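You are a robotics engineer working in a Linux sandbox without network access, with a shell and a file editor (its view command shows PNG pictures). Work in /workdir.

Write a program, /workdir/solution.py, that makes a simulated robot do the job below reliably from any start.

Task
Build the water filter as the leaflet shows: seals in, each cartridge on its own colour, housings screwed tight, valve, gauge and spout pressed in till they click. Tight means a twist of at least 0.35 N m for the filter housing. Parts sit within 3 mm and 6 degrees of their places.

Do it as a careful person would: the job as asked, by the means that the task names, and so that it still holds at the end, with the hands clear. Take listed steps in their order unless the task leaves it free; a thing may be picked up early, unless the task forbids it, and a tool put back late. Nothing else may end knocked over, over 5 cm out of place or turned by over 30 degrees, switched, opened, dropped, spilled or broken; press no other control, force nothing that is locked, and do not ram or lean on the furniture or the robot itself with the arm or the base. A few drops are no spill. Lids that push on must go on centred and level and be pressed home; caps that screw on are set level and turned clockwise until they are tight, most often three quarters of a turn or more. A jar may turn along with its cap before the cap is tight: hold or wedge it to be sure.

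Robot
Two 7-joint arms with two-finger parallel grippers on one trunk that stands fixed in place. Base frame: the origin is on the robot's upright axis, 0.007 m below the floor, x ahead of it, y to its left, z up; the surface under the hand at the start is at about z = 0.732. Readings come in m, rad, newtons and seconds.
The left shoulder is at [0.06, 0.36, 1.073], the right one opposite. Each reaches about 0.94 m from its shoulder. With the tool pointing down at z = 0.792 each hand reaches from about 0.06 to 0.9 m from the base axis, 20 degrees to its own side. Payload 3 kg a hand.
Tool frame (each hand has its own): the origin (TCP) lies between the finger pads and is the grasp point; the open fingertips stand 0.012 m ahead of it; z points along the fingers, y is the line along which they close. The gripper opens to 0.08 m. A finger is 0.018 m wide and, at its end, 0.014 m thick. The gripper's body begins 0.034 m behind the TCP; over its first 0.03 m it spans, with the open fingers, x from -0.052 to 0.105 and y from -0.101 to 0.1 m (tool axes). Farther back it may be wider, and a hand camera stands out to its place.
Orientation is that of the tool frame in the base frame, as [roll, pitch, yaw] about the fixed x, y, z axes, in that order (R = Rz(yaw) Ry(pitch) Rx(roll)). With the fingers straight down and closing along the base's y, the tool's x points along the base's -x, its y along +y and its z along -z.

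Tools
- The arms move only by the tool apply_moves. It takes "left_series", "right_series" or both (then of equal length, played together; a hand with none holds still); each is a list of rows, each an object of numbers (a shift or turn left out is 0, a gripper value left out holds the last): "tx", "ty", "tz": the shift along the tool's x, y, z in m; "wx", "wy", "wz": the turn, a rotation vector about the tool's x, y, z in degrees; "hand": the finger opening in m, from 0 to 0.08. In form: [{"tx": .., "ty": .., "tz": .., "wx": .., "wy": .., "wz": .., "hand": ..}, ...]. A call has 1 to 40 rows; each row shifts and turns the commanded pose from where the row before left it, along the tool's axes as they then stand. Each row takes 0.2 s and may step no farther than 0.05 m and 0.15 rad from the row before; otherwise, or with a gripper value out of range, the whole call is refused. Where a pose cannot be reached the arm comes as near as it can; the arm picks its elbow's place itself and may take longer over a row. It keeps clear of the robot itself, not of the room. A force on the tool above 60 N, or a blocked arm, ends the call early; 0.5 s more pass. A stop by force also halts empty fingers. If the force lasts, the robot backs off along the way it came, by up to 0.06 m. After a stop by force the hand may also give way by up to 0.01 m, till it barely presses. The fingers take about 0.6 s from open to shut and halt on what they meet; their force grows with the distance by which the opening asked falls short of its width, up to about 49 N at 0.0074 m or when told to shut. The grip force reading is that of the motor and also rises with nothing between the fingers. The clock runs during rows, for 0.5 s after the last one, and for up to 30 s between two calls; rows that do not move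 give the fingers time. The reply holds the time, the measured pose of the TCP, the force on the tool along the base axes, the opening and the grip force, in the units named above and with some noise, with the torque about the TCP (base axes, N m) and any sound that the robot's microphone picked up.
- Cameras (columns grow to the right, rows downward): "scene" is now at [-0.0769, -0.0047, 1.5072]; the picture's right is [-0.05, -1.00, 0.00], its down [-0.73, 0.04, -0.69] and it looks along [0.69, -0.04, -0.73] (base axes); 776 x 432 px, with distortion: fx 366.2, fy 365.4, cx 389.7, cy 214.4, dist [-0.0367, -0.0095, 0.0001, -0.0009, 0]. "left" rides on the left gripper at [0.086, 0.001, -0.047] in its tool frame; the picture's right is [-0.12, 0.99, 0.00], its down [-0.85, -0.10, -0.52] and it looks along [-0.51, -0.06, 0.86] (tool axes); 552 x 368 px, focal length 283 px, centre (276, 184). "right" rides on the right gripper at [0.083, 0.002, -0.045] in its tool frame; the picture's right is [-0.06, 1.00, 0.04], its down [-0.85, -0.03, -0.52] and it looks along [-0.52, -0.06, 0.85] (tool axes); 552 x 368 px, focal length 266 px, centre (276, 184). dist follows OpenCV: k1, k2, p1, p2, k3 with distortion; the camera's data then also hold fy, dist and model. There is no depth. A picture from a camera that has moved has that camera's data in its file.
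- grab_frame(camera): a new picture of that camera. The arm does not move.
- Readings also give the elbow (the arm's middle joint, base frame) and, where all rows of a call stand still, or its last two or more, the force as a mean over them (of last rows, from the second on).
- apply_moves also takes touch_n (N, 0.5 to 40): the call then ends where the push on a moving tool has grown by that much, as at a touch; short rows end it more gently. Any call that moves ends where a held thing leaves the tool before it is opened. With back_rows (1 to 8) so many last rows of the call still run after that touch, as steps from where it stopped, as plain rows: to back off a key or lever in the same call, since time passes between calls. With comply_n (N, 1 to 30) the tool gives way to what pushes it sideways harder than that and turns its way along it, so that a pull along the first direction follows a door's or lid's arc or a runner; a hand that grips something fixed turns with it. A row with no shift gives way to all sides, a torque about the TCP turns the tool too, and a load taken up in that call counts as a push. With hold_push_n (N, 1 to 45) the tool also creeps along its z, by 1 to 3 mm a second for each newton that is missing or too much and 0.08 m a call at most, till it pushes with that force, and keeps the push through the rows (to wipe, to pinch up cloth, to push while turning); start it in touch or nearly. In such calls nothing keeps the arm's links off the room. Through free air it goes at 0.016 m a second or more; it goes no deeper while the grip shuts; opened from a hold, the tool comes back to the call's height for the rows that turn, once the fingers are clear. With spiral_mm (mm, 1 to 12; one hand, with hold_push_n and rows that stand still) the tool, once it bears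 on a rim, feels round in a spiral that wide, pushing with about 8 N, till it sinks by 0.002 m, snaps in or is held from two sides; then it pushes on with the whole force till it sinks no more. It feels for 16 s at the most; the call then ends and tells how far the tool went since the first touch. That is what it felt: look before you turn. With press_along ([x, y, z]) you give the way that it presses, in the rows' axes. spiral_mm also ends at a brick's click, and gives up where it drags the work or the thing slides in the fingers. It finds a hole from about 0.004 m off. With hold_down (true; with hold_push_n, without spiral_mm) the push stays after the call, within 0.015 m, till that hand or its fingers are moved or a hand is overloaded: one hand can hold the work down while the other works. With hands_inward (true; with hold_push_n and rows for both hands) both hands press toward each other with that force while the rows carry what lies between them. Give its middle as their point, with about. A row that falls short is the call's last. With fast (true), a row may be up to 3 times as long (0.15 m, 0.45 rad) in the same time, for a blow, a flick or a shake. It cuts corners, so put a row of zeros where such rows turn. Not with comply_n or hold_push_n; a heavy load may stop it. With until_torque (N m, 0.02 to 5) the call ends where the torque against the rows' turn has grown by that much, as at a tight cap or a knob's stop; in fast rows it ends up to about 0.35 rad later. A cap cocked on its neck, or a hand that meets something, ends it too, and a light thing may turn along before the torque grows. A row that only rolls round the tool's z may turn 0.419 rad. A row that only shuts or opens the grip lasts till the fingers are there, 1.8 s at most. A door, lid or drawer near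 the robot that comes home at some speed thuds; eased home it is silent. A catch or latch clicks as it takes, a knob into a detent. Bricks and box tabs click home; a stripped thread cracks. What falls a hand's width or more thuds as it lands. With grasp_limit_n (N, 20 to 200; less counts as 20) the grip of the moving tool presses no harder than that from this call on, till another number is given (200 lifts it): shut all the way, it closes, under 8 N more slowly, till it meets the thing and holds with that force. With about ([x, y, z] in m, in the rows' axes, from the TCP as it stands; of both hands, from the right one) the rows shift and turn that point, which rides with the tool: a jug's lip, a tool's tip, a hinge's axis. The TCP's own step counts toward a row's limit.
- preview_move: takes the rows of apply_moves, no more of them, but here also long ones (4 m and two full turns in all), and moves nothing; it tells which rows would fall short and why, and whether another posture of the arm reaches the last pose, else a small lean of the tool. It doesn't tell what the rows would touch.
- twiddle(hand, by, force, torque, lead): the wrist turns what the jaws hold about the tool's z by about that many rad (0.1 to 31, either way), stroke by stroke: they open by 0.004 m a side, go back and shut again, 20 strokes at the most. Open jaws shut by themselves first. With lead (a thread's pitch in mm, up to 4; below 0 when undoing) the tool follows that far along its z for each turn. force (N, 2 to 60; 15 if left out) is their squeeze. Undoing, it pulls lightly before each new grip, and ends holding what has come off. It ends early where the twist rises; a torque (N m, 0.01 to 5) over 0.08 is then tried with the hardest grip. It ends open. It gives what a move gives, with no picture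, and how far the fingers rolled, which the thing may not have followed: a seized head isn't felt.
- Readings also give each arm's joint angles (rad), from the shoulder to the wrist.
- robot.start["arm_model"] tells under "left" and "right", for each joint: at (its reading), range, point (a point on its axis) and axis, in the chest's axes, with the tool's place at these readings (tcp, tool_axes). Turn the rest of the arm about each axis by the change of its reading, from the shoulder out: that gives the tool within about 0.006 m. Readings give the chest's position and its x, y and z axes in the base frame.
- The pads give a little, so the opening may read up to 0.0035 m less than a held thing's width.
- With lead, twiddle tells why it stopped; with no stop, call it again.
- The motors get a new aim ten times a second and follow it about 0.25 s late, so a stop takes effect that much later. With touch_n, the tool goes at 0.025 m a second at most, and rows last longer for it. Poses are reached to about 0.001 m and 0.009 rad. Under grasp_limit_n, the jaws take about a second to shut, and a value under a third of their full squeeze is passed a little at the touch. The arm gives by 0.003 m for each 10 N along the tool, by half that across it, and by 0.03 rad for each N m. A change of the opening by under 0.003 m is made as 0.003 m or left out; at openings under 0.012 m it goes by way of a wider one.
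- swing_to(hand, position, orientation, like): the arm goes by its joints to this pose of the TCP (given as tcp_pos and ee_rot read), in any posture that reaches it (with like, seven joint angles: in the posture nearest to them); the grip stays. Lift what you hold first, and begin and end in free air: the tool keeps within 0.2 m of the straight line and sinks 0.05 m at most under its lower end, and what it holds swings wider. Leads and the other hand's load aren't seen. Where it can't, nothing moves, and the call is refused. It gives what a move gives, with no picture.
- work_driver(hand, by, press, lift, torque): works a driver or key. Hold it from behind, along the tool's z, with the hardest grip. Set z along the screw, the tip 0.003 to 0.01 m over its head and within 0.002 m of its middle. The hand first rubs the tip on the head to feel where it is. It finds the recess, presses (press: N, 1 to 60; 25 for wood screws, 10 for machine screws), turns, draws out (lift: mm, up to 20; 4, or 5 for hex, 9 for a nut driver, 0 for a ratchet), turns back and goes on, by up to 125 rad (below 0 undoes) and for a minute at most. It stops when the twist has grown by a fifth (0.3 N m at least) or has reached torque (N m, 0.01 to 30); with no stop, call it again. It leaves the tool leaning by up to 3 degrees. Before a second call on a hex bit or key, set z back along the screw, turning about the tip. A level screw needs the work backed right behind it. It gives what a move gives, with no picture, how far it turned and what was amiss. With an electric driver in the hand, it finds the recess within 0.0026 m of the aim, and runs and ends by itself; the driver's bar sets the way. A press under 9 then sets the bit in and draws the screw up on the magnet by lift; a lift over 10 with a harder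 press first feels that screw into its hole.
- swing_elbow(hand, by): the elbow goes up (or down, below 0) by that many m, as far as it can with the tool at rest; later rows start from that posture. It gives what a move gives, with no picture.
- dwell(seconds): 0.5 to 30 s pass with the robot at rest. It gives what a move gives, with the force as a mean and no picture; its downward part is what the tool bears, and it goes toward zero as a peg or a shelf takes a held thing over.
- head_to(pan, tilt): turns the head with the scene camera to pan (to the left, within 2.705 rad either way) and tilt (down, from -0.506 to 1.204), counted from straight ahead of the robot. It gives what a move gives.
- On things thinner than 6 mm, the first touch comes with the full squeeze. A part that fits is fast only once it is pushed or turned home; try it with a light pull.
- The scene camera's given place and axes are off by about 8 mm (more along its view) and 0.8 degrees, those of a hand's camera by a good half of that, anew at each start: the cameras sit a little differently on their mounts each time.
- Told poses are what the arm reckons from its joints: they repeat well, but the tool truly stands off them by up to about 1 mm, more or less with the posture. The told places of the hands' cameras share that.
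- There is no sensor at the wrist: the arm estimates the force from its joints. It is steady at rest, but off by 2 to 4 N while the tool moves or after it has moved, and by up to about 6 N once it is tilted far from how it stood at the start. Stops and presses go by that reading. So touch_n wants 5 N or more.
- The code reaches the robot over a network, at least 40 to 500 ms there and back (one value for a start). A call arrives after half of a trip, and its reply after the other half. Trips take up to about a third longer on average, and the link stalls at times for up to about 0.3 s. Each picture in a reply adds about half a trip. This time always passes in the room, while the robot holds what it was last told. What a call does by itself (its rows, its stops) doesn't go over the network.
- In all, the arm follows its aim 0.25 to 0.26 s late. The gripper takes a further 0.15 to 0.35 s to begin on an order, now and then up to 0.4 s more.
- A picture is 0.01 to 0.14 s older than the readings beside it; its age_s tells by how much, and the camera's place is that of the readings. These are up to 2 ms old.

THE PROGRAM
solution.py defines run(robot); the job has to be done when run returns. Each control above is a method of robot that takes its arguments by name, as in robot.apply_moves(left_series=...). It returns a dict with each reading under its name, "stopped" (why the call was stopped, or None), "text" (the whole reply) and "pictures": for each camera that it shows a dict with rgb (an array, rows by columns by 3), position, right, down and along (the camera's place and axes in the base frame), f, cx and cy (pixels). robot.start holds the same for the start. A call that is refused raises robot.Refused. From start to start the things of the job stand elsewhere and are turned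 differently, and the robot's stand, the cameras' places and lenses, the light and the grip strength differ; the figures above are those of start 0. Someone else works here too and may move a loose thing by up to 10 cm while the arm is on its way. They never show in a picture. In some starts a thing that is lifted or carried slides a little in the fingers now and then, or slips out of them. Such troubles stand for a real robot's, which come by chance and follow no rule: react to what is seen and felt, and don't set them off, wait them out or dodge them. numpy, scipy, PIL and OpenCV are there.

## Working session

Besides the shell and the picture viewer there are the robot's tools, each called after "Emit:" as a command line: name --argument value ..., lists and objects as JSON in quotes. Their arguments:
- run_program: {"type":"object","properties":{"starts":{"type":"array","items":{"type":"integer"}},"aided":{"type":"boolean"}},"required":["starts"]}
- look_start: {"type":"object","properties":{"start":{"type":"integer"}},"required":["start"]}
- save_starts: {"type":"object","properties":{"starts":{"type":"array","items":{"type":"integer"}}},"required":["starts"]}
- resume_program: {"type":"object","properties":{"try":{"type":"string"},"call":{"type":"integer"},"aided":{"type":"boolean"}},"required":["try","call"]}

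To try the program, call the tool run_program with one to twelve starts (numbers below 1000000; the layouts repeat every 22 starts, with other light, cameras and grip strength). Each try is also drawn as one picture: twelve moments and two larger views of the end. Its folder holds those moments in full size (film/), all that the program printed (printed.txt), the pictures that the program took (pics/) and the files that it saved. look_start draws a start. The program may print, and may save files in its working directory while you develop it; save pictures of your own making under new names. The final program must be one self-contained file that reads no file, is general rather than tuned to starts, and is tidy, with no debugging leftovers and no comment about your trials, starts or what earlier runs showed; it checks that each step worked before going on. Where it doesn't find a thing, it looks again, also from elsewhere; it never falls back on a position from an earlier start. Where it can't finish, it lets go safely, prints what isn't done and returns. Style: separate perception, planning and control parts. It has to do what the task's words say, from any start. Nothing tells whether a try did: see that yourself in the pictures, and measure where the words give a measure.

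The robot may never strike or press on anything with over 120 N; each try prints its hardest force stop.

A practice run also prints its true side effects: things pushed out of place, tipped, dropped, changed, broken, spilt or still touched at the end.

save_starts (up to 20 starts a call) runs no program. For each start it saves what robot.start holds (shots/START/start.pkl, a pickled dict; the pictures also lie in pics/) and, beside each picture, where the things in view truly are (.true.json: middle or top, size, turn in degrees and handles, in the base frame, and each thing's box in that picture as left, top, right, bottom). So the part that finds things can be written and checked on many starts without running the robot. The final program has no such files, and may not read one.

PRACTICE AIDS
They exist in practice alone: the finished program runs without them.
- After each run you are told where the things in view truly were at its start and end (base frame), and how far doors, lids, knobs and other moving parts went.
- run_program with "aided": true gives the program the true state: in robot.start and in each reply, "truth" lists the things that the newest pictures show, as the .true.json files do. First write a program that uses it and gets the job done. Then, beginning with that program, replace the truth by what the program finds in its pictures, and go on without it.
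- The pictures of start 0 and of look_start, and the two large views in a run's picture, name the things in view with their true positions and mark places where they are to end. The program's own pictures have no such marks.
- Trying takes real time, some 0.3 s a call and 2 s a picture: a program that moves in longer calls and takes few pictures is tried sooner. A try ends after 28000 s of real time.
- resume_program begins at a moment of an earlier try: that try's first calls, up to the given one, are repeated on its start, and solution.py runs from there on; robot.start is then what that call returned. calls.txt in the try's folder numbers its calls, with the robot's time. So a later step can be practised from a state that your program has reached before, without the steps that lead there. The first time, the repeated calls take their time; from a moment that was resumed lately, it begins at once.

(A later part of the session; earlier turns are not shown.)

```bash
cd /workdir && cat src/b_models.py src/c_things.py
```

```text
# ======================================================================================
# Models: the robot
# ======================================================================================

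MAX_OPENING = 80 * MM


def ball_grid(xs, ys, zs, radius):
    return mm(*[(x, y, z, radius) for x in xs for y in ys for z in zs])


# In the tool's frame; the finger's y counts outward from the face of its pad.
FINGER_BALLS = np.vstack([ball_grid((-6.5, 6.5), (2.5, 11.5), (9.5, -3.5), 2.5), ball_grid((-2, 2), (7,), (4,), 7),
                          ball_grid((-3, 3), (13,), (-11,), 7), ball_grid((-3, 3), (17,), (-20, -28), 8)])
CAMERA_BALLS = mm((93, 0, -66, 25), (68, 0, -79, 11), (50, 0, -87, 11))
PALM_BALLS = np.vstack([ball_grid((-9, 9), np.linspace(-92, 92, 11), (-46,), 13),
                        ball_grid((0,), np.linspace(-80, 80, 7), (-68, -93), 26),
                        ball_grid((-42,), (-6, 6), (-55, -73), 14), ball_grid((-22, 22), (-22, 22), (-124,), 20),
                        ball_grid((0,), (-70, 70), (-133,), 27), ball_grid((0,), (0,), (-100,), 34),
                        ball_grid((0,), (0,), (-150, -180, -210, -240), 52)])
TRUNK_BALLS = np.vstack([ball_grid((0,), (-120, 120), (700, 850, 1000), 170), ball_grid((-50,), (0,), (1250, 1450), 150)])


def finger_balls(opening):
    """Both fingers' balls in the tool's frame, for one opening or an array of them."""
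    one = FINGER_BALLS + np.asarray(opening)[..., None, None] * np.array([0, 0.5, 0, 0])
    return np.concatenate([one, one * (1, -1, 1, 1)], -2)


def hand_balls(opening):
    fingers = finger_balls(opening)
    rigid = np.vstack([PALM_BALLS, CAMERA_BALLS])
    return np.concatenate([fingers, np.broadcast_to(rigid, fingers.shape[:-2] + rigid.shape)], -2)


class Arm:
    """Kinematics of one arm, as a product of turns about its joints' axes."""

    SWIVELS = np.array([0, 4, -4, 10, -10, 18, -18, 28, -28, 40, -40, 55, -55, 75, -75, 100, -100, 135, -135, 180]) * DEG
    LEVERS = np.array([0.75, 0.75, 0.5, 0.55, 0.25, 0.25, 0.12])
    STRAIGHT_ELBOW = 0.47

    def __init__(self, start, hand):
        model = start["arm_model"][hand]
        chest = pose_from_axes(start["chest position"], start["chest axes"])
        self.zero, self.limits = np.array(model["at"]), np.array(model["range"])
        self.points, self.axes = apply(chest, model["point"]), unit(np.array(model["axis"]) @ chest[:3, :3].T)
        self.zero_tool = chest @ pose_from_axes(model["tcp"], model["tool_axes"])
        self.shoulder, elbow, wrist = self.points[[1, 3, 5]]
        forearm = self.axes[4] * np.sign(self.axes[4] @ (wrist - elbow))
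        upper = self.points[2] - self.shoulder
        self.links = [(1, self.shoulder + share * upper, 0.075) for share in (0, 0.3, 0.6)]
        self.links += [(2, self.shoulder + 0.85 * upper, 0.065)]
        self.links += [(2, elbow + side * self.axes[3], 0.064) for side in (-0.055, 0.055)]
        self.links += [(3, wrist - back * forearm, 0.062) for back in (0.33, 0.28, 0.22)]
        self.links += [(4, wrist - back * forearm + side * self.axes[5], radius)
                       for back, radius in ((0.16, 0.045), (0.11, 0.04), (0.06, 0.04), (0, 0.06)) for side in (-0.075, 0.075)]
        self.links += [(5, wrist, 0.062)]

    def frames(self, joints):
        """How each link has moved from the model's posture."""
        frame, result = np.eye(4), []
        for axis, point, angle in zip(self.axes, self.points, np.moveaxis(joints - self.zero, -1, 0)):
            axes = about(axis, angle)
            frame = frame @ pose(point - axes @ point, axes)
            result.append(frame)
        return result

    def tool(self, joints):
        return self.frames(joints)[-1] @ self.zero_tool

    def shape(self, joints):
        """The tool's pose and the balls of the links."""
        frames = self.frames(joints)
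        balls = [carried(frames[link], np.array([[*point, radius]])) for link, point, radius in self.links]
        return frames[-1] @ self.zero_tool, np.concatenate(balls, -2)

    def turn_pair(self, first, u, v):
        """Both pairs of angles by which two neighbouring joints bring u onto v; NaN where there are none."""
        a, b = self.axes[first], self.axes[first + 1]
        rest = (u * u).sum(-1) - (v @ a) ** 2 - (u @ b) ** 2
        across = np.sqrt(np.where(rest > -1e-6, np.maximum(rest, 0), np.nan))[..., None] * np.cross(a, b)
        middle = (v @ a)[..., None] * a + (u @ b)[..., None] * b + np.stack([across, -across])
        return angle_about(a, middle, v), angle_about(b, u, middle)

    def solve(self, tools):
        """Postures for a stack of poses: one for each swivel of the elbow and each branch, NaN where none exists."""
        axes, points = self.axes, self.points
        moves = tools @ inverse(self.zero_tool)
        shoulder = apply(inverse(moves), self.shoulder[None])[:, 0] - points[6]
        roll = angle_about(axes[6], shoulder, points[5] - points[6])[:, None] + self.SWIVELS
        seen = (about(axes[6], roll) @ shoulder[:, None, :, None])[..., 0] + points[6] - points[5]
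        upper, fore = self.shoulder - points[3], points[5] - points[3]
        cosine = (upper @ upper + fore @ fore - (seen * seen).sum(-1)) / (2 * norm(upper) * norm(fore))
        bent = angle_about(axes[3], fore, upper)
        elbow = bent - np.sign(bent) * np.arccos(np.where(np.abs(cosine) < 1, cosine, np.nan))
        twist, bend = self.turn_pair(4, seen, about(axes[3], -elbow) @ upper - fore)
        result = np.full((2,) + twist.shape + (7,), np.nan)
        index = np.nonzero(np.isfinite(twist))
        outer = [elbow[index[1:]], twist[index], bend[index], roll[index[1:]]]
        inner = moves[index[1], :3, :3]
        for axis, angle in zip(axes[:2:-1], outer[::-1]):
            inner = inner @ about(axis, -angle)
        pan, lift = self.inner_pair(inner @ axes[2])
        swivel = angle_about(axes[2], axes[3],
                             (about(axes[1], -lift) @ about(axes[0], -pan) @ (inner @ axes[3])[..., None])[..., 0])
        result[(slice(None),) + index] = np.stack(np.broadcast_arrays(pan, lift, swivel, *outer), -1)
        middle = self.limits.mean(1)
        result = middle + wrap(result + self.zero - middle)
        return np.moveaxis(result, 2, 0).reshape(len(tools), -1, 7)

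    def inner_pair(self, upper_arm):
        return self.turn_pair(0, np.broadcast_to(self.axes[2], upper_arm.shape), upper_arm)

    def strain(self, joints):
        """How awkward postures are; infinite at the joints' limits and for a straight arm."""
        room = np.minimum(joints - self.limits[:, 0], self.limits[:, 1] - joints)
        room[..., 3] = np.minimum(room[..., 3], joints[..., 3] - self.STRAIGHT_ELBOW)
        cost = 0.2 * joints[..., 0] ** 2 + 0.25 * joints[..., 2] ** 2 + 0.12 * joints[..., 4] ** 2
        cost += 12 * (np.maximum(0.5 - room, 0) ** 2).sum(-1)
        return np.where(room.min(-1) > 0.14, cost, np.inf)

    def travel(self, a, b):
        """About how far the arm's farthest point goes between two postures."""
        return norm((a - b) * self.LEVERS)


# ======================================================================================
# Models: the things
# ======================================================================================

DOWN = np.diag([-1.0, 1.0, -1.0, 1.0])

# Red, green and blue as multiples of the table's.
PALETTE = {"table": (1, 1, 1), "white": (2.1, 2.05, 2.1), "black": (0.35, 0.35, 0.35), "blue": (0.55, 0.85, 1.55),
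           "red": (1.4, 0.6, 0.6), "orange": (1.7, 1.0, 0.5), "wood": (1.5, 1.15, 0.88), "brass": (1.35, 1.05, 0.55),
           "paper": (1.8, 1.75, 1.75), "clear": (1, 1, 1), "metal": (0.65, 0.65, 0.65)}
COLOURS, TONES = list(PALETTE), np.array(list(PALETTE.values()))


def post(z0, z1, radius, colour, x=0, y=0, bore=0, rims=(-1, 1)):
    """An upright cylinder, given in millimetres."""
    return Cylinder(mm(x, y, z0), mm(x, y, z1), radius * MM, colour, bore * MM, rims)


def lying(tilt, height, roll=0.0):
    """The pose of a thing that lies with its axis tipped towards +x and its origin at the given height."""
    return pose(height * EZ) @ turned(EY, tilt) @ turned(EZ, roll)


@dataclass(eq=False)
class Grasp:
    """The tool's pose on a thing. To take a flat thing it aims lower by the sink, so that the fingertips touch down."""
    frame: np.ndarray
    width: float
    opening: float
    cost: float = 0.0
    sink: float = 0.0

    @property
    def tilt(self):
        return angle_between(self.frame[:3, 2], -EZ)

    @property
    def release(self):
        """The opening at which the fingers just let go."""
        return min(self.width + 8 * MM, 2.05 * self.width, MAX_OPENING)


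def grasps_at(point, width, turns, tilts, short=0.0, cost=0.0, play=9, lean=0):
    """Grasps whose fingers close level round a point; in millimetres and degrees.

    At no turn they close along y. A tilt takes the hand away from the thing's z axis, and it stays short of that axis.
    A lean turns all of this about x.
    """
    centre = pose(mm(*point)) @ turned(EX, lean * DEG)
    return [Grasp(centre @ turned(EZ, turn * DEG) @ pose(np.sign(tilt) * short * MM * EX) @ turned(EY, tilt * DEG) @ DOWN,
                  width * MM, min((width + 2 * play) * MM, MAX_OPENING), cost + 0.3 * abs(tilt * DEG))
            for turn, tilt in itertools.product(turns, tilts)]


def both_ways(*values):
    return sorted({sign * value for value in values for sign in (-1, 1)})


def wall_grasps():
    """Pinches on a seal's wall, with the lowest corner of the fingers level with its underside."""
    result = []
    for side, tilt in itertools.product((-1, 1), np.array(both_ways(0, 12, 24, 36)) * DEG):
        corner = 7 * np.tanh(tilt / (15 * DEG))
        height = 0.8 + (9 - abs(corner)) * abs(np.sin(tilt))
        frame = pose((0, side * SEAL_RADIUS, height * MM)) @ turned(EY, tilt) @ DOWN @ pose(mm(corner, 0, -12))
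        result.append(Grasp(frame, 6 * MM, 16 * MM, 8 * tilt ** 2, 1.8 * MM))
    return result


def valve_grasps(turns, tilts, **options):
    """Grasps between the end of the valve's outlet and the far side of its body."""
    result = []
    for turn in turns:
        across = heading((turn % 180 + 90) * DEG)
        outlet, body = np.array([-24, 5.5 * np.sign(across[1].round(6)), 0]), -9 * across
        result += grasps_at((outlet + body) / 2 + 36 * EZ, (outlet - body) @ across, (turn,), tilts, play=7, **options)
    return result


@dataclass(eq=False)
class Kind:
    """What a thing looks like, how it may rest on the table and how it may be held. Its origin is at its foot."""
    name: str
    solids: list
    rests: list
    holds: list = field(default_factory=list)
    round: bool = False
    usual: int = 2
    wobble: float = 0.01
    bulk: list = field(default_factory=list)
    gleams: list = field(default_factory=list)

    def __post_init__(self):
        self.rests = [shifted(rest, -apply(rest, self.middle) * (1, 1, 0)) for rest in self.rests]

    @cached_property
    def balls(self):
        return np.vstack([solid.balls() for solid in self.solids])

    @cached_property
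    def middle(self):
        return (self.balls[:, :3].min(0) + self.balls[:, :3].max(0)) / 2

    @cached_property
    def corners(self):
        points, radii = self.balls[:, :3], self.balls[:, 3:]
        return np.array(list(itertools.product(*zip((points - radii).min(0), (points + radii).max(0)))))

    @cached_property
    def reach(self):
        return (norm(self.balls[:, :3] - self.middle) + 1.5 * self.balls[:, 3]).max()

    @cached_property
    def mark(self):
        """The solid whose colour tells most."""
        return min(self.solids, key=lambda solid: solid.colour == "white")

    @cached_property
    def grain(self):
        """How finely it has to be searched for."""
        return max(2.5 * MM, self.reach / 28)

    def distance(self, points):
        return np.min([solid.distance(points) for solid in self.solids + self.bulk], axis=0)

    def lowest(self, frame):
        """The height of its lowest point."""
        return min(solid.lowest(frame) for solid in self.solids)

    def room(self, balls):
        return (self.distance(balls[..., :3]) - balls[..., 3]).min(-1)

    @cached_property
    def grasps(self):
        """The holds at which nothing but the pads touches the thing."""
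        return [grasp for grasp in self.holds
                if self.room(carried(grasp.frame, finger_balls(grasp.width + 3 * MM))) > -1.2 * MM
                and self.room(carried(grasp.frame, finger_balls(grasp.release))) > 1.1 * MM
                and self.room(carried(grasp.frame, np.vstack([PALM_BALLS, CAMERA_BALLS]))) > 3 * MM]

    def spins(self, frame, count=72):
        """All poses that mean the same for this kind."""
        return frame @ turned(EZ, circle(count if self.round else 1))


SOCKETS = {"black": mm(0, 22, 0), "white": mm(-86, 22, 0), "orange": mm(86, 22, 0)}
PORTS = {"valve": mm(-115, -44, 0), "gauge": mm(-43, -44, 0), "spout": mm(115, -44, 0)}
COLLAR_TOP, REST_TOP, HOUSING_HEIGHT, SEAL_RADIUS = mm(42, 14, 128, 25.5)


def base_solids():
    solids = [RoundedBox(mm(-134.5, -63.5, 4), mm(134.5, 63.5, 28), 4 * MM, "white")]
    for colour, (x, y, _) in SOCKETS.items():
        solids += [post(28, 42, 36, "white", x / MM, y / MM, bore=31.3, rims=(1,)), post(28, 47.5, 6.2, colour, x / MM, y / MM)]
    return solids + [post(28, 44, 10.8, colour, x / MM, y / MM) for colour, (x, y, _) in zip(("blue", "black", "metal"), PORTS.values())]


def spout_solids(colour, share=1.0, y=0.0):
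    bend = [mm(30 - 30 * np.cos(angle), y, 121.5 + 30 * np.sin(angle)) for angle in np.linspace(0, np.pi, 9)]
    line = [mm(0, y, 48), *bend, mm(60, y, 113)]
    return ([post(0, 18, 4.75 * share, colour, y=y), post(18, 48, 9 * share, colour, y=1.5 * y)]
            + [Cylinder(a, b, 4.5 * MM * share, colour, rims=()) for a, b in zip(line, line[1:])])


def bend_grasps():
    """Grasps from the side all round the spout's bend, for when it lies flat."""
    return [replace(grasp, frame=pose(mm(30, 0, 121.5)) @ turned(EY, angle * DEG) @ grasp.frame) for angle in range(0, 181, 30)
            for grasp in grasps_at((-30, 0, 0), 9, (90, 270), both_ways(70, 90, 110), short=9, cost=1 + angle / 60)]


ALL_ROUND = range(0, 360, 30)
ANY_TILT = both_ways(0, 10, 20, 30, 42, 54, 66, 78, 90)
SOME_TILT = both_ways(20, 30, 42, 54, 66)
STEEP_TILT = both_ways(42, 54, 66, 78, 90, 105, 120)
FROM_BELOW = both_ways(105, 120, 135, 148)

BASE = Kind("base", base_solids(), [np.eye(4)],
            [grasp for x in (0, -86, 86) for grasp in
             grasps_at((x, 22, 44), 72, range(0, 360, 15), both_ways(0, 12, 24, 36), cost=abs(x) / 100)]
            + [grasp for port in PORTS.values() for grasp in
               grasps_at(port / MM + 45 * EZ, 21.6, range(0, 360, 20), both_ways(0, 18, 36), cost=2.5)],
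            bulk=[Box(mm(-128, -57, -4), mm(128, 57, 8), "white")])
SEAL = Kind("seal", [post(0, 4, 28.5, "red", bore=22.5)], [pose(REST_TOP * EZ), np.eye(4)], wall_grasps(), round=True)
CARTRIDGES = {colour: Kind(f"{colour} cartridge", [post(0, 100, 19.5, colour, bore=7)], [np.eye(4), lying(np.pi / 2, 19.5 * MM)],
                           grasps_at((0, 0, 86), 39, (0,), ANY_TILT, play=12)
                           + grasps_at((0, 0, 92), 39, (0,), STEEP_TILT, short=9, cost=0.8)
                           + grasps_at((0, 0, 60), 39, (0,), STEEP_TILT, cost=0.3, play=12)
                           + grasps_at((0, 0, 12), 39, (0,), FROM_BELOW, cost=2, play=12), round=True, usual=1)
              for colour in SOCKETS}
HOUSING = Kind("housing", [post(108, 126.5, 28.3, "blue"), post(126.5, 128, 26.5, "blue", rims=()),
                           post(12, 15, 28.7, "blue", bore=27.5), post(0, 108, 28.5, "clear", rims=(-1,))],
               [lying(np.pi / 2, 28.7 * MM), np.eye(4), lying(np.pi, HOUSING_HEIGHT)],
               grasps_at((0, 0, 119), 58, (0,), ANY_TILT, short=2, play=11)
               + [grasp for height in (95, 70) for grasp in
                  grasps_at((0, 0, height), 57.4, (0,), STEEP_TILT, short=6, cost=0.2, play=11)]
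               + [grasp for height in (30, 12) for grasp in
                  grasps_at((0, 0, height), 57.4, (0,), FROM_BELOW, short=4, cost=2.2 - height / 40, play=11)], round=True)
VALVE = Kind("valve", [post(0, 18, 4.75, "white"), post(18, 45, 9, "white"), Box(mm(-16, -3.5, 46), mm(7, 3.5, 53), "blue"),
                       Cylinder(mm(-24, 0, 35), mm(-7, 0, 35), 5.5 * MM, "white", rims=(-1,))],
             [lying(np.pi / 2, 9 * MM, side * np.pi / 2) for side in (-1, 1)] + [lying(np.pi / 2, 9 * MM)],
             grasps_at((0, 0, 36), 18, (0, 180), ANY_TILT) + grasps_at((0, 0, 36), 18, (0, 180), STEEP_TILT, short=6.5, cost=0.2)
             + valve_grasps((90, 270), ANY_TILT, cost=0.2) + valve_grasps((90, 270), STEEP_TILT, short=6.5, cost=0.3)
             + grasps_at((0, 0, 36), 18, both_ways(17, 163), SOME_TILT, cost=0.6)
             + valve_grasps(both_ways(60, 75, 105, 120), SOME_TILT, cost=0.9) + valve_grasps(both_ways(48, 132), SOME_TILT, cost=3)
             + valve_grasps((90, 270), both_ways(135, 148), short=6.5, cost=0.8)
             + grasps_at((0, 0, 6), 9.5, (0, 90, 180, 270), both_ways(78, 90) + FROM_BELOW, short=6.5, cost=0.8, play=7)
             + [grasp for side in (-1, 1) for grasp in
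                grasps_at((0, -7 * side, 26.5), 53, (0, 180), both_ways(0, 15, 30, 45, 58), cost=1.5, play=7, lean=90 * side)])
GAUGE = Kind("gauge", [post(25, 43, 17, "black"), post(43, 43.5, 15.3, "white", rims=(1,)), post(0, 18, 4.75, "brass"),
                       post(18, 25, 7.6, "brass")],
             [lying(66 * DEG, 4.3 * MM), lying(np.pi / 2, 17 * MM), lying(np.pi, 43.5 * MM)],
             grasps_at((0, 0, 36), 34, (0,), ANY_TILT + both_ways(105, 120))
             + grasps_at((0, 0, 35), 34, (0,), STEEP_TILT, short=6, cost=0.4, play=6)
             + grasps_at((0, 0, 26), 34, (0,), both_ways(122, 135, 147), short=4, cost=1, play=7)
             + grasps_at((0, -22, 34), 18.5, (0, 180), both_ways(0, 15, 30), short=6, cost=1, play=7, lean=90), round=True)
DIAL_MARKS = mm(0, 0, 43.5) + MM * np.vstack([np.arange(2, 11)[:, None] * heading(210 * DEG),
                                              11.8 * heading(np.arange(-30, 211, 30) * DEG)])
SPOUT = Kind("spout", spout_solids("metal"),
             [lying(tilt * DEG, height * MM, side * roll * DEG) for tilt, height, roll in
              ((92.5, 11, 88.5), (101.5, 37, 87), (80, 5, 90), (92.5, 33, 88.5), (92.5, 11, 113), (104, 37, 113)) for side in (-1, 1)],
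             [grasp for turn, cost in ((0, 0), (180, 1.5)) for grasp in
              grasps_at((0, 0, 127), 9, (turn,), both_ways(0, 15, 30, 45), cost=cost)]
             + grasps_at((0, 0, 112), 9, ALL_ROUND, STEEP_TILT, cost=0.4)
             + grasps_at((0, 0, 36), 18, ALL_ROUND, STEEP_TILT, short=7, cost=0.4) + bend_grasps(),
             gleams=[spout_solids("white", 0.48, y) for y in both_ways(2.7)])
BLOCK = Kind("block", [Box(mm(-22, -100, 4), mm(22, 100, 22), "wood"), Box(mm(-30, -100, 0), mm(30, 100, 4), "wood")], [np.eye(4)])
SPOUT_IN_BLOCK = turned(EZ, circle(2)) @ pose(mm(-1, 70, 6.5)) @ turned(EY, 3 * DEG)
REST = Kind("rest", [Box(mm(-125, -12.5, 0), mm(125, 12.5, 14), "wood")], [np.eye(4)])
BOARD = pose(mm(0, -96, 1)) @ turned(EX, -29.5 * DEG)
LEAFLET = Kind("leaflet", [Box(mm(-210, 0, 0), mm(210, 2, 303), "paper", BOARD),
                           Box(mm(-210, -94, 0), mm(210, 96, 2), "paper")], [np.eye(4)],
               bulk=[Box(mm(-140, -30, 0), mm(140, 0, 240), "paper", pose(mm(0, 96, 0)) @ turned(EX, 10 * DEG)),
                     Box(mm(-210, -94, 0), mm(210, 96, 12), "paper")])
UNSEEN = Kind("space not yet seen", [Box((0.22, -0.9, 0), (1.4, 0.9, 0.29), "clear")], [np.eye(4)])


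@dataclass(eq=False)
class Thing:
    kind: Kind
    pose: np.ndarray

    @property
    def middle(self):
        return apply(self.pose, self.kind.middle)

    @property
    def looks(self):
        """The solids that show. Of chrome that lies flat, only the gleam along its top does."""
        up = self.pose[2, 1]
        return self.kind.gleams[int(up > 0)] if self.kind.gleams and abs(up) > 0.8 else self.kind.solids

    def overlaps(self, thing):
        if thing.kind is self.kind and norm(thing.middle - self.middle) < 0.65 * self.kind.reach:
            return True
        balls = carried(inverse(thing.pose) @ self.pose, self.kind.balls)
        return np.mean(thing.kind.distance(balls[:, :3]) < np.maximum(balls[:, 3] - 8 * MM, 0.5 * MM)) > 0.12


@dataclass(eq=False)
class Seat:
    """Where a part belongs on the base.

    The heights are those of its foot: at the end, at rest by itself, surely inside, at the entry, and clear of everything.
    """
    name: str
    kind: Kind
    spot: np.ndarray
    home: float
    loose: float
    inside: float
    mouth: float
    clear: float

    def frame(self, base, height):
        return base.pose @ pose(self.spot + height * EZ)

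    def distance(self, base, thing):
        """How far a thing's middle is from this seat's axis."""
        return norm((thing.middle - place(self.frame(base, 0)))[:2])

    def holds(self, base, part, leeway=1.0):
        """Tells whether a part stands upright in this seat, at whatever depth."""
        miss = inverse(self.frame(base, 0)) @ part.pose
        return norm(miss[:2, 3]) < 3.2 * MM * leeway and angle_between(miss[:3, 2], EZ) < 6 * DEG * leeway


BARRELS, FITTINGS = (HOUSING, *CARTRIDGES.values()), (VALVE, GAUGE, SPOUT)
SEATS = [*(Seat(f"seal at the {colour} spigot", SEAL, spot, *mm(28, 41.5, 100, 43, 100)) for colour, spot in SOCKETS.items()),
         *(Seat(f"{colour} cartridge", CARTRIDGES[colour], spot, *mm(28, 28, 39, 50, 135)) for colour, spot in SOCKETS.items()),
         *(Seat(f"housing at the {colour} spigot", HOUSING, spot, *mm(32, 38, 38.5, 41, 150)) for colour, spot in SOCKETS.items()),
         *(Seat(kind.name, kind, PORTS[kind.name], *mm(28, 30, 36, 44, clear)) for kind, clear in zip(FITTINGS, (100, 100, 165)))]
HANDLE, SPOUT_PORT = (next(seat for seat in SEATS if seat.kind is kind) for kind in (HOUSING, SPOUT))


def turn_home(kind, spin):
    """The turn that brings a part in its seat back in line with the base. The spout's neck cannot pass the housing beside it."""
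    limit = bearing(SOCKETS["orange"] - PORTS["spout"]) if kind is SPOUT else np.pi
    return (limit - spin) % (2 * np.pi) - limit
```

```bash
cd /workdir && cat dev/u0.py dev/u5.py dev/ed.py; cat src/n_moves.py
```

```text
"""exec it: offline views and world of a run that has no recording"""
import glob,sys,pickle,json,os,cv2,numpy as np
for f in sorted(glob.glob('/workdir/src/[a-z]_*.py')): exec(compile(open(f).read(),f,'exec'),globals())
np.set_printoptions(precision=3,suppress=True,linewidth=200)
def pics(run):
    P={}
    for f in sorted(glob.glob(f'/workdir/runs/{run}/pics/*.png')):
        n,h=os.path.basename(f)[:-4].split('_')
        if int(n): P[int(n)]=(h,f)
    return dict(sorted(P.items()))
class Off:
    def __init__(s,run):
        s.run=run; s.P=pics(run)
        class Rb: pass
        rb=Rb(); rb.start=pickle.load(open(f'/workdir/shots/{run.split("start")[1]}/start.pkl','rb')); s.b=Builder(rb); s.sc=s.b.scout; s.w=s.b.world
    def view(s,n,opening=.08):
        h,f=s.P[n]; p=json.load(open(f[:-4]+'.json')); p['rgb']=cv2.imread(f)[...,::-1].copy(); c=s.sc.cameras[h]
        v=View(p,c,carried(camera_pose(p)@inverse(c.mount),finger_balls(opening))); v.n=n; v.tool=camera_pose(p)@inverse(c.mount); return v
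    def views(s,a,b): return [s.view(n) for n in s.P if a<=n<=b]
    def stock(s):
        sc,w=s.sc,s.w; K={k.name:k for k in [BASE,LEAFLET,*STOCK]}; fn=f'/tmp/off_{s.run}.pkl'
        if not os.path.exists(fn):
            V=[s.view(n) for n in list(s.P)[:16]]; views=V[:10]
            for c in sc.cameras.values(): c.grey=table_colour([v for v in views if v.camera is c],w.table)
            sc.find_base(views); sc.find_missing(sc.calibrate(views,12,3))
            views=sc.calibrate(V[10:]+views,12,16,10,6,3); earlier,w.things=w.things,[w.base]; sc.find_missing(views,earlier)
            pickle.dump((w.table,[(t.kind.name,t.pose) for t in w.things],{h:(c.pose,c.grey) for h,c in sc.cameras.items()},(w.clutter.grid.__dict__,w.clutter.gaps)),open(fn,'wb'))
        w.table,T,C,cl=pickle.load(open(fn,'rb')); w.things=[Thing(K[k],p) for k,p in T]
        g=Grid((0,0),(1,1),.1); g.__dict__=cl[0]; w.clutter=Clutter(g,{}); w.clutter.gaps=cl[1]; w.mark_extent()
        for h,c in sc.cameras.items(): c.pose,c.grey=C[h]
    def seat(s,i,loose=False):
        seat=SEATS[i]; t=s.w.loose(seat.kind)[0]; t.pose=seat.frame(s.w.base,seat.loose if loose else seat.home); s.w.mount(t); s.b.parts[seat]=t; return t
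def fp(f): return '%s %.1f'%(place(f)*1e3,bearing(f[:3,0])/DEG)
def draw(v,things,sc=1,others=None):
    im=cv2.resize(np.clip(v.rgb/v.camera.grey*95,0,255).astype(np.uint8)[...,::-1],None,fx=sc,fy=sc,interpolation=cv2.INTER_CUBIC)
    for t in things:
        l=outline(t,place(v.pose),max(.002,5/sc*norm(t.middle-place(v.pose))/v.focal),others or things); l=l[v.shows(l.points)]
        for p in (v.project(l.points)[0]+.5)*sc-.5:
            x,y=int(round(p[0])),int(round(p[1])); im[y:y+2,x:x+2]=(0,255,0)
    return im
exec(open('/workdir/dev/u0.py').read())
import time
o=Off('054_start228'); o.stock(); w=o.w; sc=o.sc
def tell(tag,r,V):
    t=r[1]
    if t is None: return print(tag,None)
    w.things.append(t); c=o.b.tactician.taking(t).costs.min(); w.forget(t)
    print(tag,'%.2f'%r[0],t.middle*1e3-[0,0,w.table*1e3],'tilt %.0f'%(angle_between(t.pose[:3,2],EZ)/DEG),'take %.1f'%c); return t
print('-- one on another')
w.things=[t for t in w.things if t.kind is not SEAL]; V=[o.view(n,0 if o.P[n][0]=='right' else .08) for n in o.P if 80<=n<=112]; C=[o.view(n,0) for n in (115,117,119)]
for i in range(3): t=tell('find',Search(V,w,*WORK_AREA).find(SEAL),V); w.things.append(t)
for t in w.loose(SEAL):
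    w.forget(t); S=Search(C,w,t.middle-.11,t.middle+.11); tell('close find',S.find(SEAL),C); t0=time.time(); r=S.tumbled(SEAL); print('%.1fs'%(time.time()-t0)); tell('tumbled',r,C); w.things.append(r[1])
ims=[draw(v,w.all_of(SEAL),1,w.things) for v in C]; cv2.imwrite('dev/a.png',np.hstack(ims))
print('-- on the plate')
o.seat(0); o.seat(1); w.forget(w.loose(SEAL)[0])
V=o.views(298,326); w.move_base(flat_pose(.723,-.172,w.table,88*DEG)); sc.refind_base(V)
tell('find',Search(V,w,*WORK_AREA).find(SEAL),V); tell('tumbled',Search(V,w,w.base.middle-.25,w.base.middle+.25).tumbled(SEAL),V)
true=Thing(SEAL,pose((.773,-.156,w.table+.028))); print([(p-true.middle)*1e3 for p in Search(V,w,*WORK_AREA).patches(SEAL,3)])
for a,b in ((329,333),(336,341)):
    C=o.views(a,b); S=Search(C,w,true.middle-.11,true.middle+.11)
    tell('close find',S.find(SEAL),C); tell('tumbled',S.tumbled(SEAL),C)
def sub(f,a,b,n=1):
    import glob
    f=glob.glob('/workdir/src/'+f+'_*.py')[0] if len(f)==1 else f
    s=open(f).read(); assert s.count(a)>=1,(f,a); assert n==0 or s.count(a)==n,(f,a,s.count(a)); open(f,'w').write(s.replace(a,b))
def cut(f,a,b,new):
    """replaces from the start of a up to the start of b"""
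    import glob
    f=glob.glob('/workdir/src/'+f+'_*.py')[0] if len(f)==1 else f
    s=open(f).read(); assert s.count(a)==1,(f,a,s.count(a)); i=s.index(a); j=s.index(b,i+1) if b else len(s); open(f,'w').write(s[:i]+new+s[j:])


DETOUR, TOO_HARD = 3.0, 6.5
FINGERTIPS = Grasp(pose(12.1 * MM * EZ) @ DOWN, 15 * MM, 22 * MM)
SHUT_TIPS = [Grasp(turned(EZ, turn) @ pose(9 * MM * abs(np.sin(tilt)) * EZ) @ turned(EY, tilt) @ FINGERTIPS.frame, 0.0, 0.0, abs(tilt))
             for turn in circle(4) for tilt in np.array(both_ways(0, 20, 40, 60)) * DEG]


@dataclass
class Hold:
    """A way to take or leave a thing: the tool's poses and postures when drawn back, at the thing, and after the move."""
    hand: str
    grasp: Grasp
    tools: np.ndarray
    joints: np.ndarray
    cost: float

    @property
    def frame(self):
        return self.tools[1] @ inverse(self.grasp.frame)


class Station:
    """What it costs to take or leave a thing, by hand, by pose of the thing and by grasp."""

    def __init__(self, planner, thing, frames, grasps, rise=LIFT, extra=0.0, leaving=False, touched=(), back=0.0):
        tools = frames[:, None] @ np.array([grasp.frame for grasp in grasps])
        paths = np.stack([backed(tools, APPROACH), backed(tools, APPROACH / 2), tools,
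                          raised(backed(tools, back / 2), rise / 2), raised(backed(tools, back), rise)], 2).reshape(-1, 5, 4, 4)
        costs = (np.broadcast_to(extra, (2, *tools.shape[:2])) + [grasp.cost for grasp in grasps]).reshape(2, -1)
        costs[:, paths[:, 2, 2, 2] > 0.3] = np.inf
        openings = np.tile([grasp.release if leaving else grasp.opening for grasp in grasps], len(frames))
        live = np.isfinite(costs).any(0)
        costs[:, live] += planner.hand_cost(paths[live], openings[live], (thing,), touched, thing.kind.lowest(frames[0]))
        joints, costs = zip(*(planner.stops(hand, paths[:, ::2], cost) for hand, cost in zip(HANDS, costs)))
        self.grasps, self.paths = grasps, paths[:, ::2].reshape(*tools.shape[:2], 3, 4, 4)
        self.joints, self.costs = np.reshape(joints, (2, *tools.shape[:2], 3, 7)), np.reshape(costs, (2, *tools.shape[:2]))

    def best(self, extra=0.0):
        """The cheapest hold, given further costs by hand, pose and grasp; None if there is none."""
        total = self.costs + extra
        hand, frame, grasp = index = np.unravel_index(total.argmin(), total.shape)
        if np.isfinite(total[index]):
            return Hold(HANDS[hand], self.grasps[grasp], self.paths[frame, grasp], self.joints[index], total[index])
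        return None

    @property
    def least(self):
        return self.costs.min(1, keepdims=True)


def only(hand):
    return np.where(np.array(HANDS) == hand, 0, np.inf)[:, None, None]


class Tactician:
    """Chooses hands, grasps and places for moving things."""

    def __init__(self, planner):
        self.planner, self.world = planner, planner.world

    def standing_cost(self, thing, frames, least, ample, skip=()):
        """How tight it is for the thing itself at each pose."""
        rooms = [self.planner.rooms(carried(batch, thing.kind.balls), (thing, *skip), table=False).min(-1)
                 for batch in batches(frames, 200)]
        return crowding(np.concatenate(rooms), least, ample)

    def taking(self, thing):
        """Taking a thing where it is: straight up or, if there is no room for that, back along the way that the hand came."""
        under = REST if thing.middle[2] < self.world.table + REST_TOP + 6 * MM else BASE
        station = partial(Station, self.planner, thing, thing.kind.spins(thing.pose), thing.kind.grasps,
                          touched=self.world.all_of(REST, under) if thing.kind is SEAL else ())
        upward = station()
        return upward if upward.costs.min() < np.inf or thing.kind is SPOUT else station(rise=3 * MM, back=APPROACH)

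    def seating(self, thing, seat, grasps, turns=24):
        """Setting a part loosely into its seat. A fitting may go in at any turn, since it can be turned there."""
        base = self.world.base
        spins = circle(turns)
        frames = seat.frame(base, seat.loose) @ turned(EZ, spins)
        extra = np.zeros(len(spins))
        if not thing.kind.round:
            extra = (spins != 0) * 2.0 + 0.5 * np.abs(turn_home(thing.kind, spins))
            extra += self.standing_cost(thing, frames, 4 * MM, 10 * MM, (base,))
        return Station(self.planner, thing, frames, grasps, seat.clear - seat.loose, extra[:, None], leaving=True,
                       touched=(base,) if thing.kind is SEAL else ())

    def spots(self, thing, count=400, rests=()):
        """Poses on free parts of the table, in the given ways of resting or the usual ones, with their costs."""
        kind, random = thing.kind, np.random.default_rng(0)
        rests = np.array([rest for rest in rests or kind.rests[:2] if kind.lowest(rest) < 2 * MM])
        x, y, yaw = random.uniform((0.4, -0.5, -np.pi), (0.8, 0.5, np.pi), (6 * count, 3)).T
        frames = flat_pose(x, y, self.world.table, yaw) @ rests[random.integers(len(rests), size=len(x))]
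        costs = self.standing_cost(thing, frames, 0.02, FAR) + np.where(self.world.on_table(place(frames)), 0, np.inf)
        best = np.argsort(costs, kind="stable")[:count]
        return frames[best], costs[best]

    def probe(self):
        """A way to set the fingertips on a free part of the table, near the base."""
        patch = Thing(SEAL, np.eye(4))
        frames, costs = self.spots(patch)
        costs = costs + 5 * norm(place(frames) - place(self.world.base.pose))
        return Station(self.planner, patch, frames, [FINGERTIPS], extra=costs[:, None]).best()

    def detour(self, thing, grasps, before, after):
        """The best way to set a thing down so as to take it anew; None if there is none.

        Before and after are costs by hand and grasp: of the given grasps so far, and of the kind's grasps from then on.
        """
        spots, costs = self.spots(thing)
        frames = thing.kind.spins(spots[:, None], 4)
        spins = frames.shape[1]
        leaving = Station(self.planner, thing, np.vstack(frames), grasps, extra=costs.repeat(spins)[:, None] + before, leaving=True)
        chosen = np.argsort(leaving.costs.min((0, 2)).reshape(-1, spins).min(1))[:100]
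        again = Station(self.planner, thing, np.vstack(frames[chosen]), thing.kind.grasps, extra=after + DETOUR)
        onward = np.full(len(spots), np.inf)
        onward[chosen] = again.costs.min((0, 2)).reshape(-1, spins).min(1)
        return leaving.best(onward.repeat(spins)[:, None])

    def unloading(self, thing, hand, grasp):
        """A way to set a thing down so that it rests or, failing that, has least far to topple; None if there is none."""
        kind, leans = thing.kind, np.vstack([angle * DEG * heading(circle(8)) for angle in (0, 15, 30, 45)])
        hanging = pose(axes=rotation(leans)) @ DOWN @ pose(axes=grasp.frame[:3, :3].T)
        frames, costs = self.spots(thing, 1500, [raised(frame, -kind.lowest(frame)) for frame in hanging])
        rests = np.vstack([kind.spins(rest) for rest in kind.rests[:2]])
        costs = costs + 6 * angle_between(frames[:, None, 2, :3], rests[:, 2, :3]).min(1)
        return (self.detour(thing, [grasp], only(hand), 0.0)
                or Station(self.planner, thing, frames, [grasp], extra=costs[:, None] + only(hand), leaving=True).best())

    def pick(self, thing, seat, reluctance):
        """The hold in which to take a part that is bound for a seat, and the one to set it down in if that is better by far enough."""
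        grasps = thing.kind.grasps
        taking, seating = self.taking(thing), self.seating(thing, seat, grasps)
        direct = (taking.least + seating.least).min() - reluctance
        if taking.costs.min() + seating.costs.min() + 2 * DETOUR < direct:
            easiest = np.argsort(taking.costs.min((0, 1)))[:6]
            leaving = self.detour(thing, [grasps[index] for index in easiest], taking.least[..., easiest], seating.least)
            if leaving and leaving.cost < direct:
                return taking.best(only(leaving.hand) + [0 if grasp is leaving.grasp else np.inf for grasp in grasps]), leaving
        if direct < np.inf or taking.costs.min() + seating.costs.min() == np.inf:
            return taking.best(seating.least), None
        hold = taking.best()
        leaving = self.unloading(thing, hold.hand, hold.grasp)
        return leaving and hold, leaving

    def along(self, thing, ways, grasps, extra=0.0, moving=()):
        """The best hold that takes a thing along one of the ways (ways by poses), with others moving along.

        Extra costs may be given by grasp and way.
        """
        tools = (ways[:, None] @ np.array([grasp.frame for grasp in grasps])[:, None]).reshape(-1, *ways.shape[1:])
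        paths = np.concatenate([backed(tools[:, :1], APPROACH), tools, backed(tools[:, -1:], APPROACH)], 1)
        openings = np.tile([grasp.release for grasp in grasps], len(ways))
        costs = (np.broadcast_to(extra, (len(grasps), len(ways))).T + [grasp.cost for grasp in grasps]).ravel()
        costs += np.maximum(self.planner.hand_cost(paths[:, :2], openings, (thing,)),
                            self.planner.hand_cost(paths[:, 2:], openings, (thing, *moving)))
        joints, costs = map(np.array, zip(*(self.planner.stops(hand, paths, costs, haste=0.3) for hand in HANDS)))
        hand, best = np.unravel_index(costs.argmin(), costs.shape)
        return Hold(HANDS[hand], grasps[best % len(grasps)], paths[best], joints[hand, best], costs[hand, best])

    def stroke(self, thing, turn, grasps):
        """A hold that turns an upright thing about its axis by as much of the given angle as can be; and that angle."""
        starts, found = thing.kind.spins(thing.pose, 24), []
        for share in (1, 0.75, 0.55, 0.4, 0.28, 0.18, 0.12, 0.07):
            loss = 2.5 * np.log(1 / share) + (share < 1)
            if all(hold.cost > loss + 0.5 for hold, _ in found):
                angles = np.linspace(0, share * turn, int(abs(share * turn) / 0.4) + 2)
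                found.append((self.along(thing, starts[:, None] @ turned(EZ, angles), grasps, loss), angles[-1]))
        hold, angle = min(found, key=lambda option: option[0].cost)
        if hold.cost == np.inf:
            raise Failure(f"no hand can turn the {thing.kind.name}")
        return hold, angle

    def shove(self, thing):
        """A way for the shut fingertips to push a thing into the open and into reach; None if there is none."""
        random, count, balls = self.planner.random, 3000, carried(thing.pose, thing.kind.balls)
        yaws, lengths = random.uniform((-np.pi, 0.02), (np.pi, 0.15), (count, 2)).T
        aims, shares = random.choice(balls, count), np.linspace(0, 1, 9)
        x, y, z = (aims[:, :3] + aims[:, 3:] * random.uniform((-1, -1, -0.8), (1, 1, 0.6), (count, 3))).T
        lines = flat_pose(x, y, np.maximum(z, self.world.table + 2 * MM), yaws)
        ahead, aside, _, radii = np.moveaxis(carried(inverse(lines), balls), -1, 0)
        rear = np.where(np.abs(aside) < radii + 14 * MM, ahead - radii, 0).min(1)
        ways = lines[:, None] @ pose((rear[:, None] - 20 * MM + (lengths[:, None] + 8 * MM) * shares)[..., None] * EX)
        moved = shifted(thing.pose, (lengths[:, None] * shares)[..., None] * heading(yaws)[:, None])
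        pressed = min(self.planner.rooms(balls, (thing,), table=False).min(), 0) - 2 * MM
        costs = self.standing_cost(thing, moved, pressed, 5 * MM).mean(1) + 2 * self.standing_cost(thing, moved[:, -1], 8 * MM, 40 * MM)
        costs += 12 * lengths + 4 * np.abs(aside.mean(1)) / thing.kind.reach + 60 * (z - self.world.table)
        costs += 5 * ~self.world.on_table(place(moved[:, -1]))
        costs += 90 * np.maximum(self.stretch(apply(moved[:, -1], thing.kind.middle[None])) - 0.86, 0)
        tips = self.planner.rooms(carried(ways, mm((0, 0, 9, 9))), (thing,), table=False).min((1, 2))
        order = np.argsort(costs + crowding(tips, 2.2 * MM, 7 * MM))
        holds = (self.along(None, ways[best], SHUT_TIPS, costs[best], (thing,)) for best in batches(order[:600], 60))
        return next((hold for hold in holds if hold.cost < np.inf), None)

    def stretch(self, points):
        """How far the nearest of some points is from the nearer shoulder."""
        return norm(points[..., None, :] - [limb.arm.shoulder for limb in self.planner.limbs.values()]).min((-1, -2))

    def overreach(self, frames, seats):
        """For each pose of the base, a rough cost of how far a wrist has to go from a shoulder to work at the seats."""
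        needs = [self.stretch(apply(frames, seat.spot + wrists)) - easy for seat in seats for wrists, easy in WRISTS[seat.kind]]
        return 250 * np.max(needs, axis=0, initial=0)

    def handy(self, kind):
        """The grasps in which a kind can be taken with ease, where it is or from elsewhere on the table."""
        part = Thing(kind, np.eye(4))
        frames = np.vstack(kind.spins(self.spots(part, 80)[0][:, None], 4))
        stations = [Station(self.planner, part, frames, kind.grasps), *map(self.taking, self.world.loose(kind))]
        return [grasp for grasp, *costs in zip(kind.grasps, *(station.costs.min((0, 1)) for station in stations)) if min(costs) < 4]

    def hardship(self, frames, seats):
        """For each pose of the base, what the hardest of the work at the seats would cost."""
        if seats[0].kind not in FITTINGS:
            return self.overreach(frames, seats)
        world, before, costs = self.world, self.world.base.pose, np.zeros(len(frames))
        for seat in seats:
            part, handy = Thing(seat.kind, np.eye(4)), self.handy(seat.kind) or seat.kind.grasps
            for index in np.nonzero(costs < np.inf)[0]:
                world.move_base(frames[index])
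                pressing = self.seating(part, seat, part.kind.grasps, 24 if part.kind.round else 1)
                costs[index] = max(costs[index], pressing.costs.min() + self.seating(part, seat, handy).costs.min())
            world.move_base(before)
        return costs

    def drag(self, handle, seats):
        """A hold on the handle that moves the base to where the work at the seats is easier; None if there is no need or way.

        By a housing the base can be lifted over low things, but only turned clockwise, since the other way undoes the thread.
        By a collar or a port it may fail to turn along, so it needs room for that case too.
        """
        base, random, count = self.world.base, self.planner.random, 4000
        now = self.hardship(base.pose[None], seats)[0]
        if now < TOO_HARD:
            return None
        shifts, yaws = random.laplace(0, 0.07, (count, 3)) * (1, 1, 0), wrap(random.laplace(0, 0.6, count))
        lifts, steps = np.zeros(count), 6
        if handle is not base:
            yaws, lifts, steps = -5.2 * random.uniform(0, 1, count) ** 2, random.choice(mm(0, 0, 0, 28, 52), count), 12
        shares, aloft = np.pad(np.linspace(0, 1, steps + 1), 1, "edge"), np.pad(np.ones(steps + 1), 1)
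        ways = shifted(base.pose @ turned(EZ, yaws[:, None] * shares), shifts[:, None] * shares[:, None])
        ways[..., 2, 3] += lifts[:, None] * aloft
        costs = np.where(self.world.on_table(place(ways[:, -1])), 5 * norm(shifts) + 0.7 * np.abs(yaws) + 80 * lifts, np.inf)
        costs += self.standing_cost(base, ways[:, 3:], 6 * MM, 30 * MM, self.world.mounted).mean(1)
        if handle is base:
            costs += np.minimum(self.standing_cost(base, shifted(base.pose, shifts), 0, 10 * MM, self.world.mounted), 2)
        else:
            costs += self.overreach(ways[:, -1], [HANDLE])
        order, totals = np.argsort(costs + self.overreach(ways[:, -1], seats) / 2 + random.uniform(0, 3, count)), np.full(count, np.inf)
        grasps = [grasp for grasp in handle.kind.grasps if grasp.tilt < 40 * DEG]
        for likely in batches(order[:80], 20):
            hardships = self.hardship(ways[likely, -1], seats)
            totals[likely] = costs[likely] + np.where(hardships < now - 2, hardships, np.inf)
            best = np.argsort(totals)[:5]
            paths = handle.kind.spins((ways[best] @ inverse(base.pose) @ handle.pose)[:, :, None], 24).swapaxes(1, 2)
            extra = totals[best] + (jamming(grasps, yaws[best]) if handle is base else 0)
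            hold = self.along(handle, np.vstack(paths), grasps, extra.repeat(paths.shape[1], -1), (base, *self.world.mounted))
            if hold.cost < TOO_HARD + 1:
                break
        return hold if hold.cost < np.inf else None


def jamming(grasps, turns):
    """By grasp on the base and turn, the cost of the risk that the fingers slip round their handle and jam against a collar."""
    slips = turned(EZ, turns[:, None] * np.linspace(0, 1, 16))
    rooms = [BASE.room(carried(pose(place(grasp.frame)) @ slips @ pose(axes=grasp.frame[:3, :3]), finger_balls(grasp.release)))
             for grasp in grasps]
    return crowding(np.min(rooms, -1), 1 * MM, 2 * MM)


def wrist_points(tilt=0.0, *sides):
    """Where the wrist is, from a spot of the base, when the hand works there tilted towards each of the sides; in degrees."""
    return 0.05 * EZ + 0.207 * (np.cos(tilt * DEG) * EZ + np.sin(tilt * DEG) * heading(np.array(sides or [0]) * DEG))


WRISTS = {HOUSING: [(wrist_points(), 0.77)], VALVE: [(wrist_points(60, 180, 225, 270), 0.72), (wrist_points(25, 250), 0.73)],
          GAUGE: [(wrist_points(30, 270), 0.73)], SPOUT: [(wrist_points(), 0.78)]}
```

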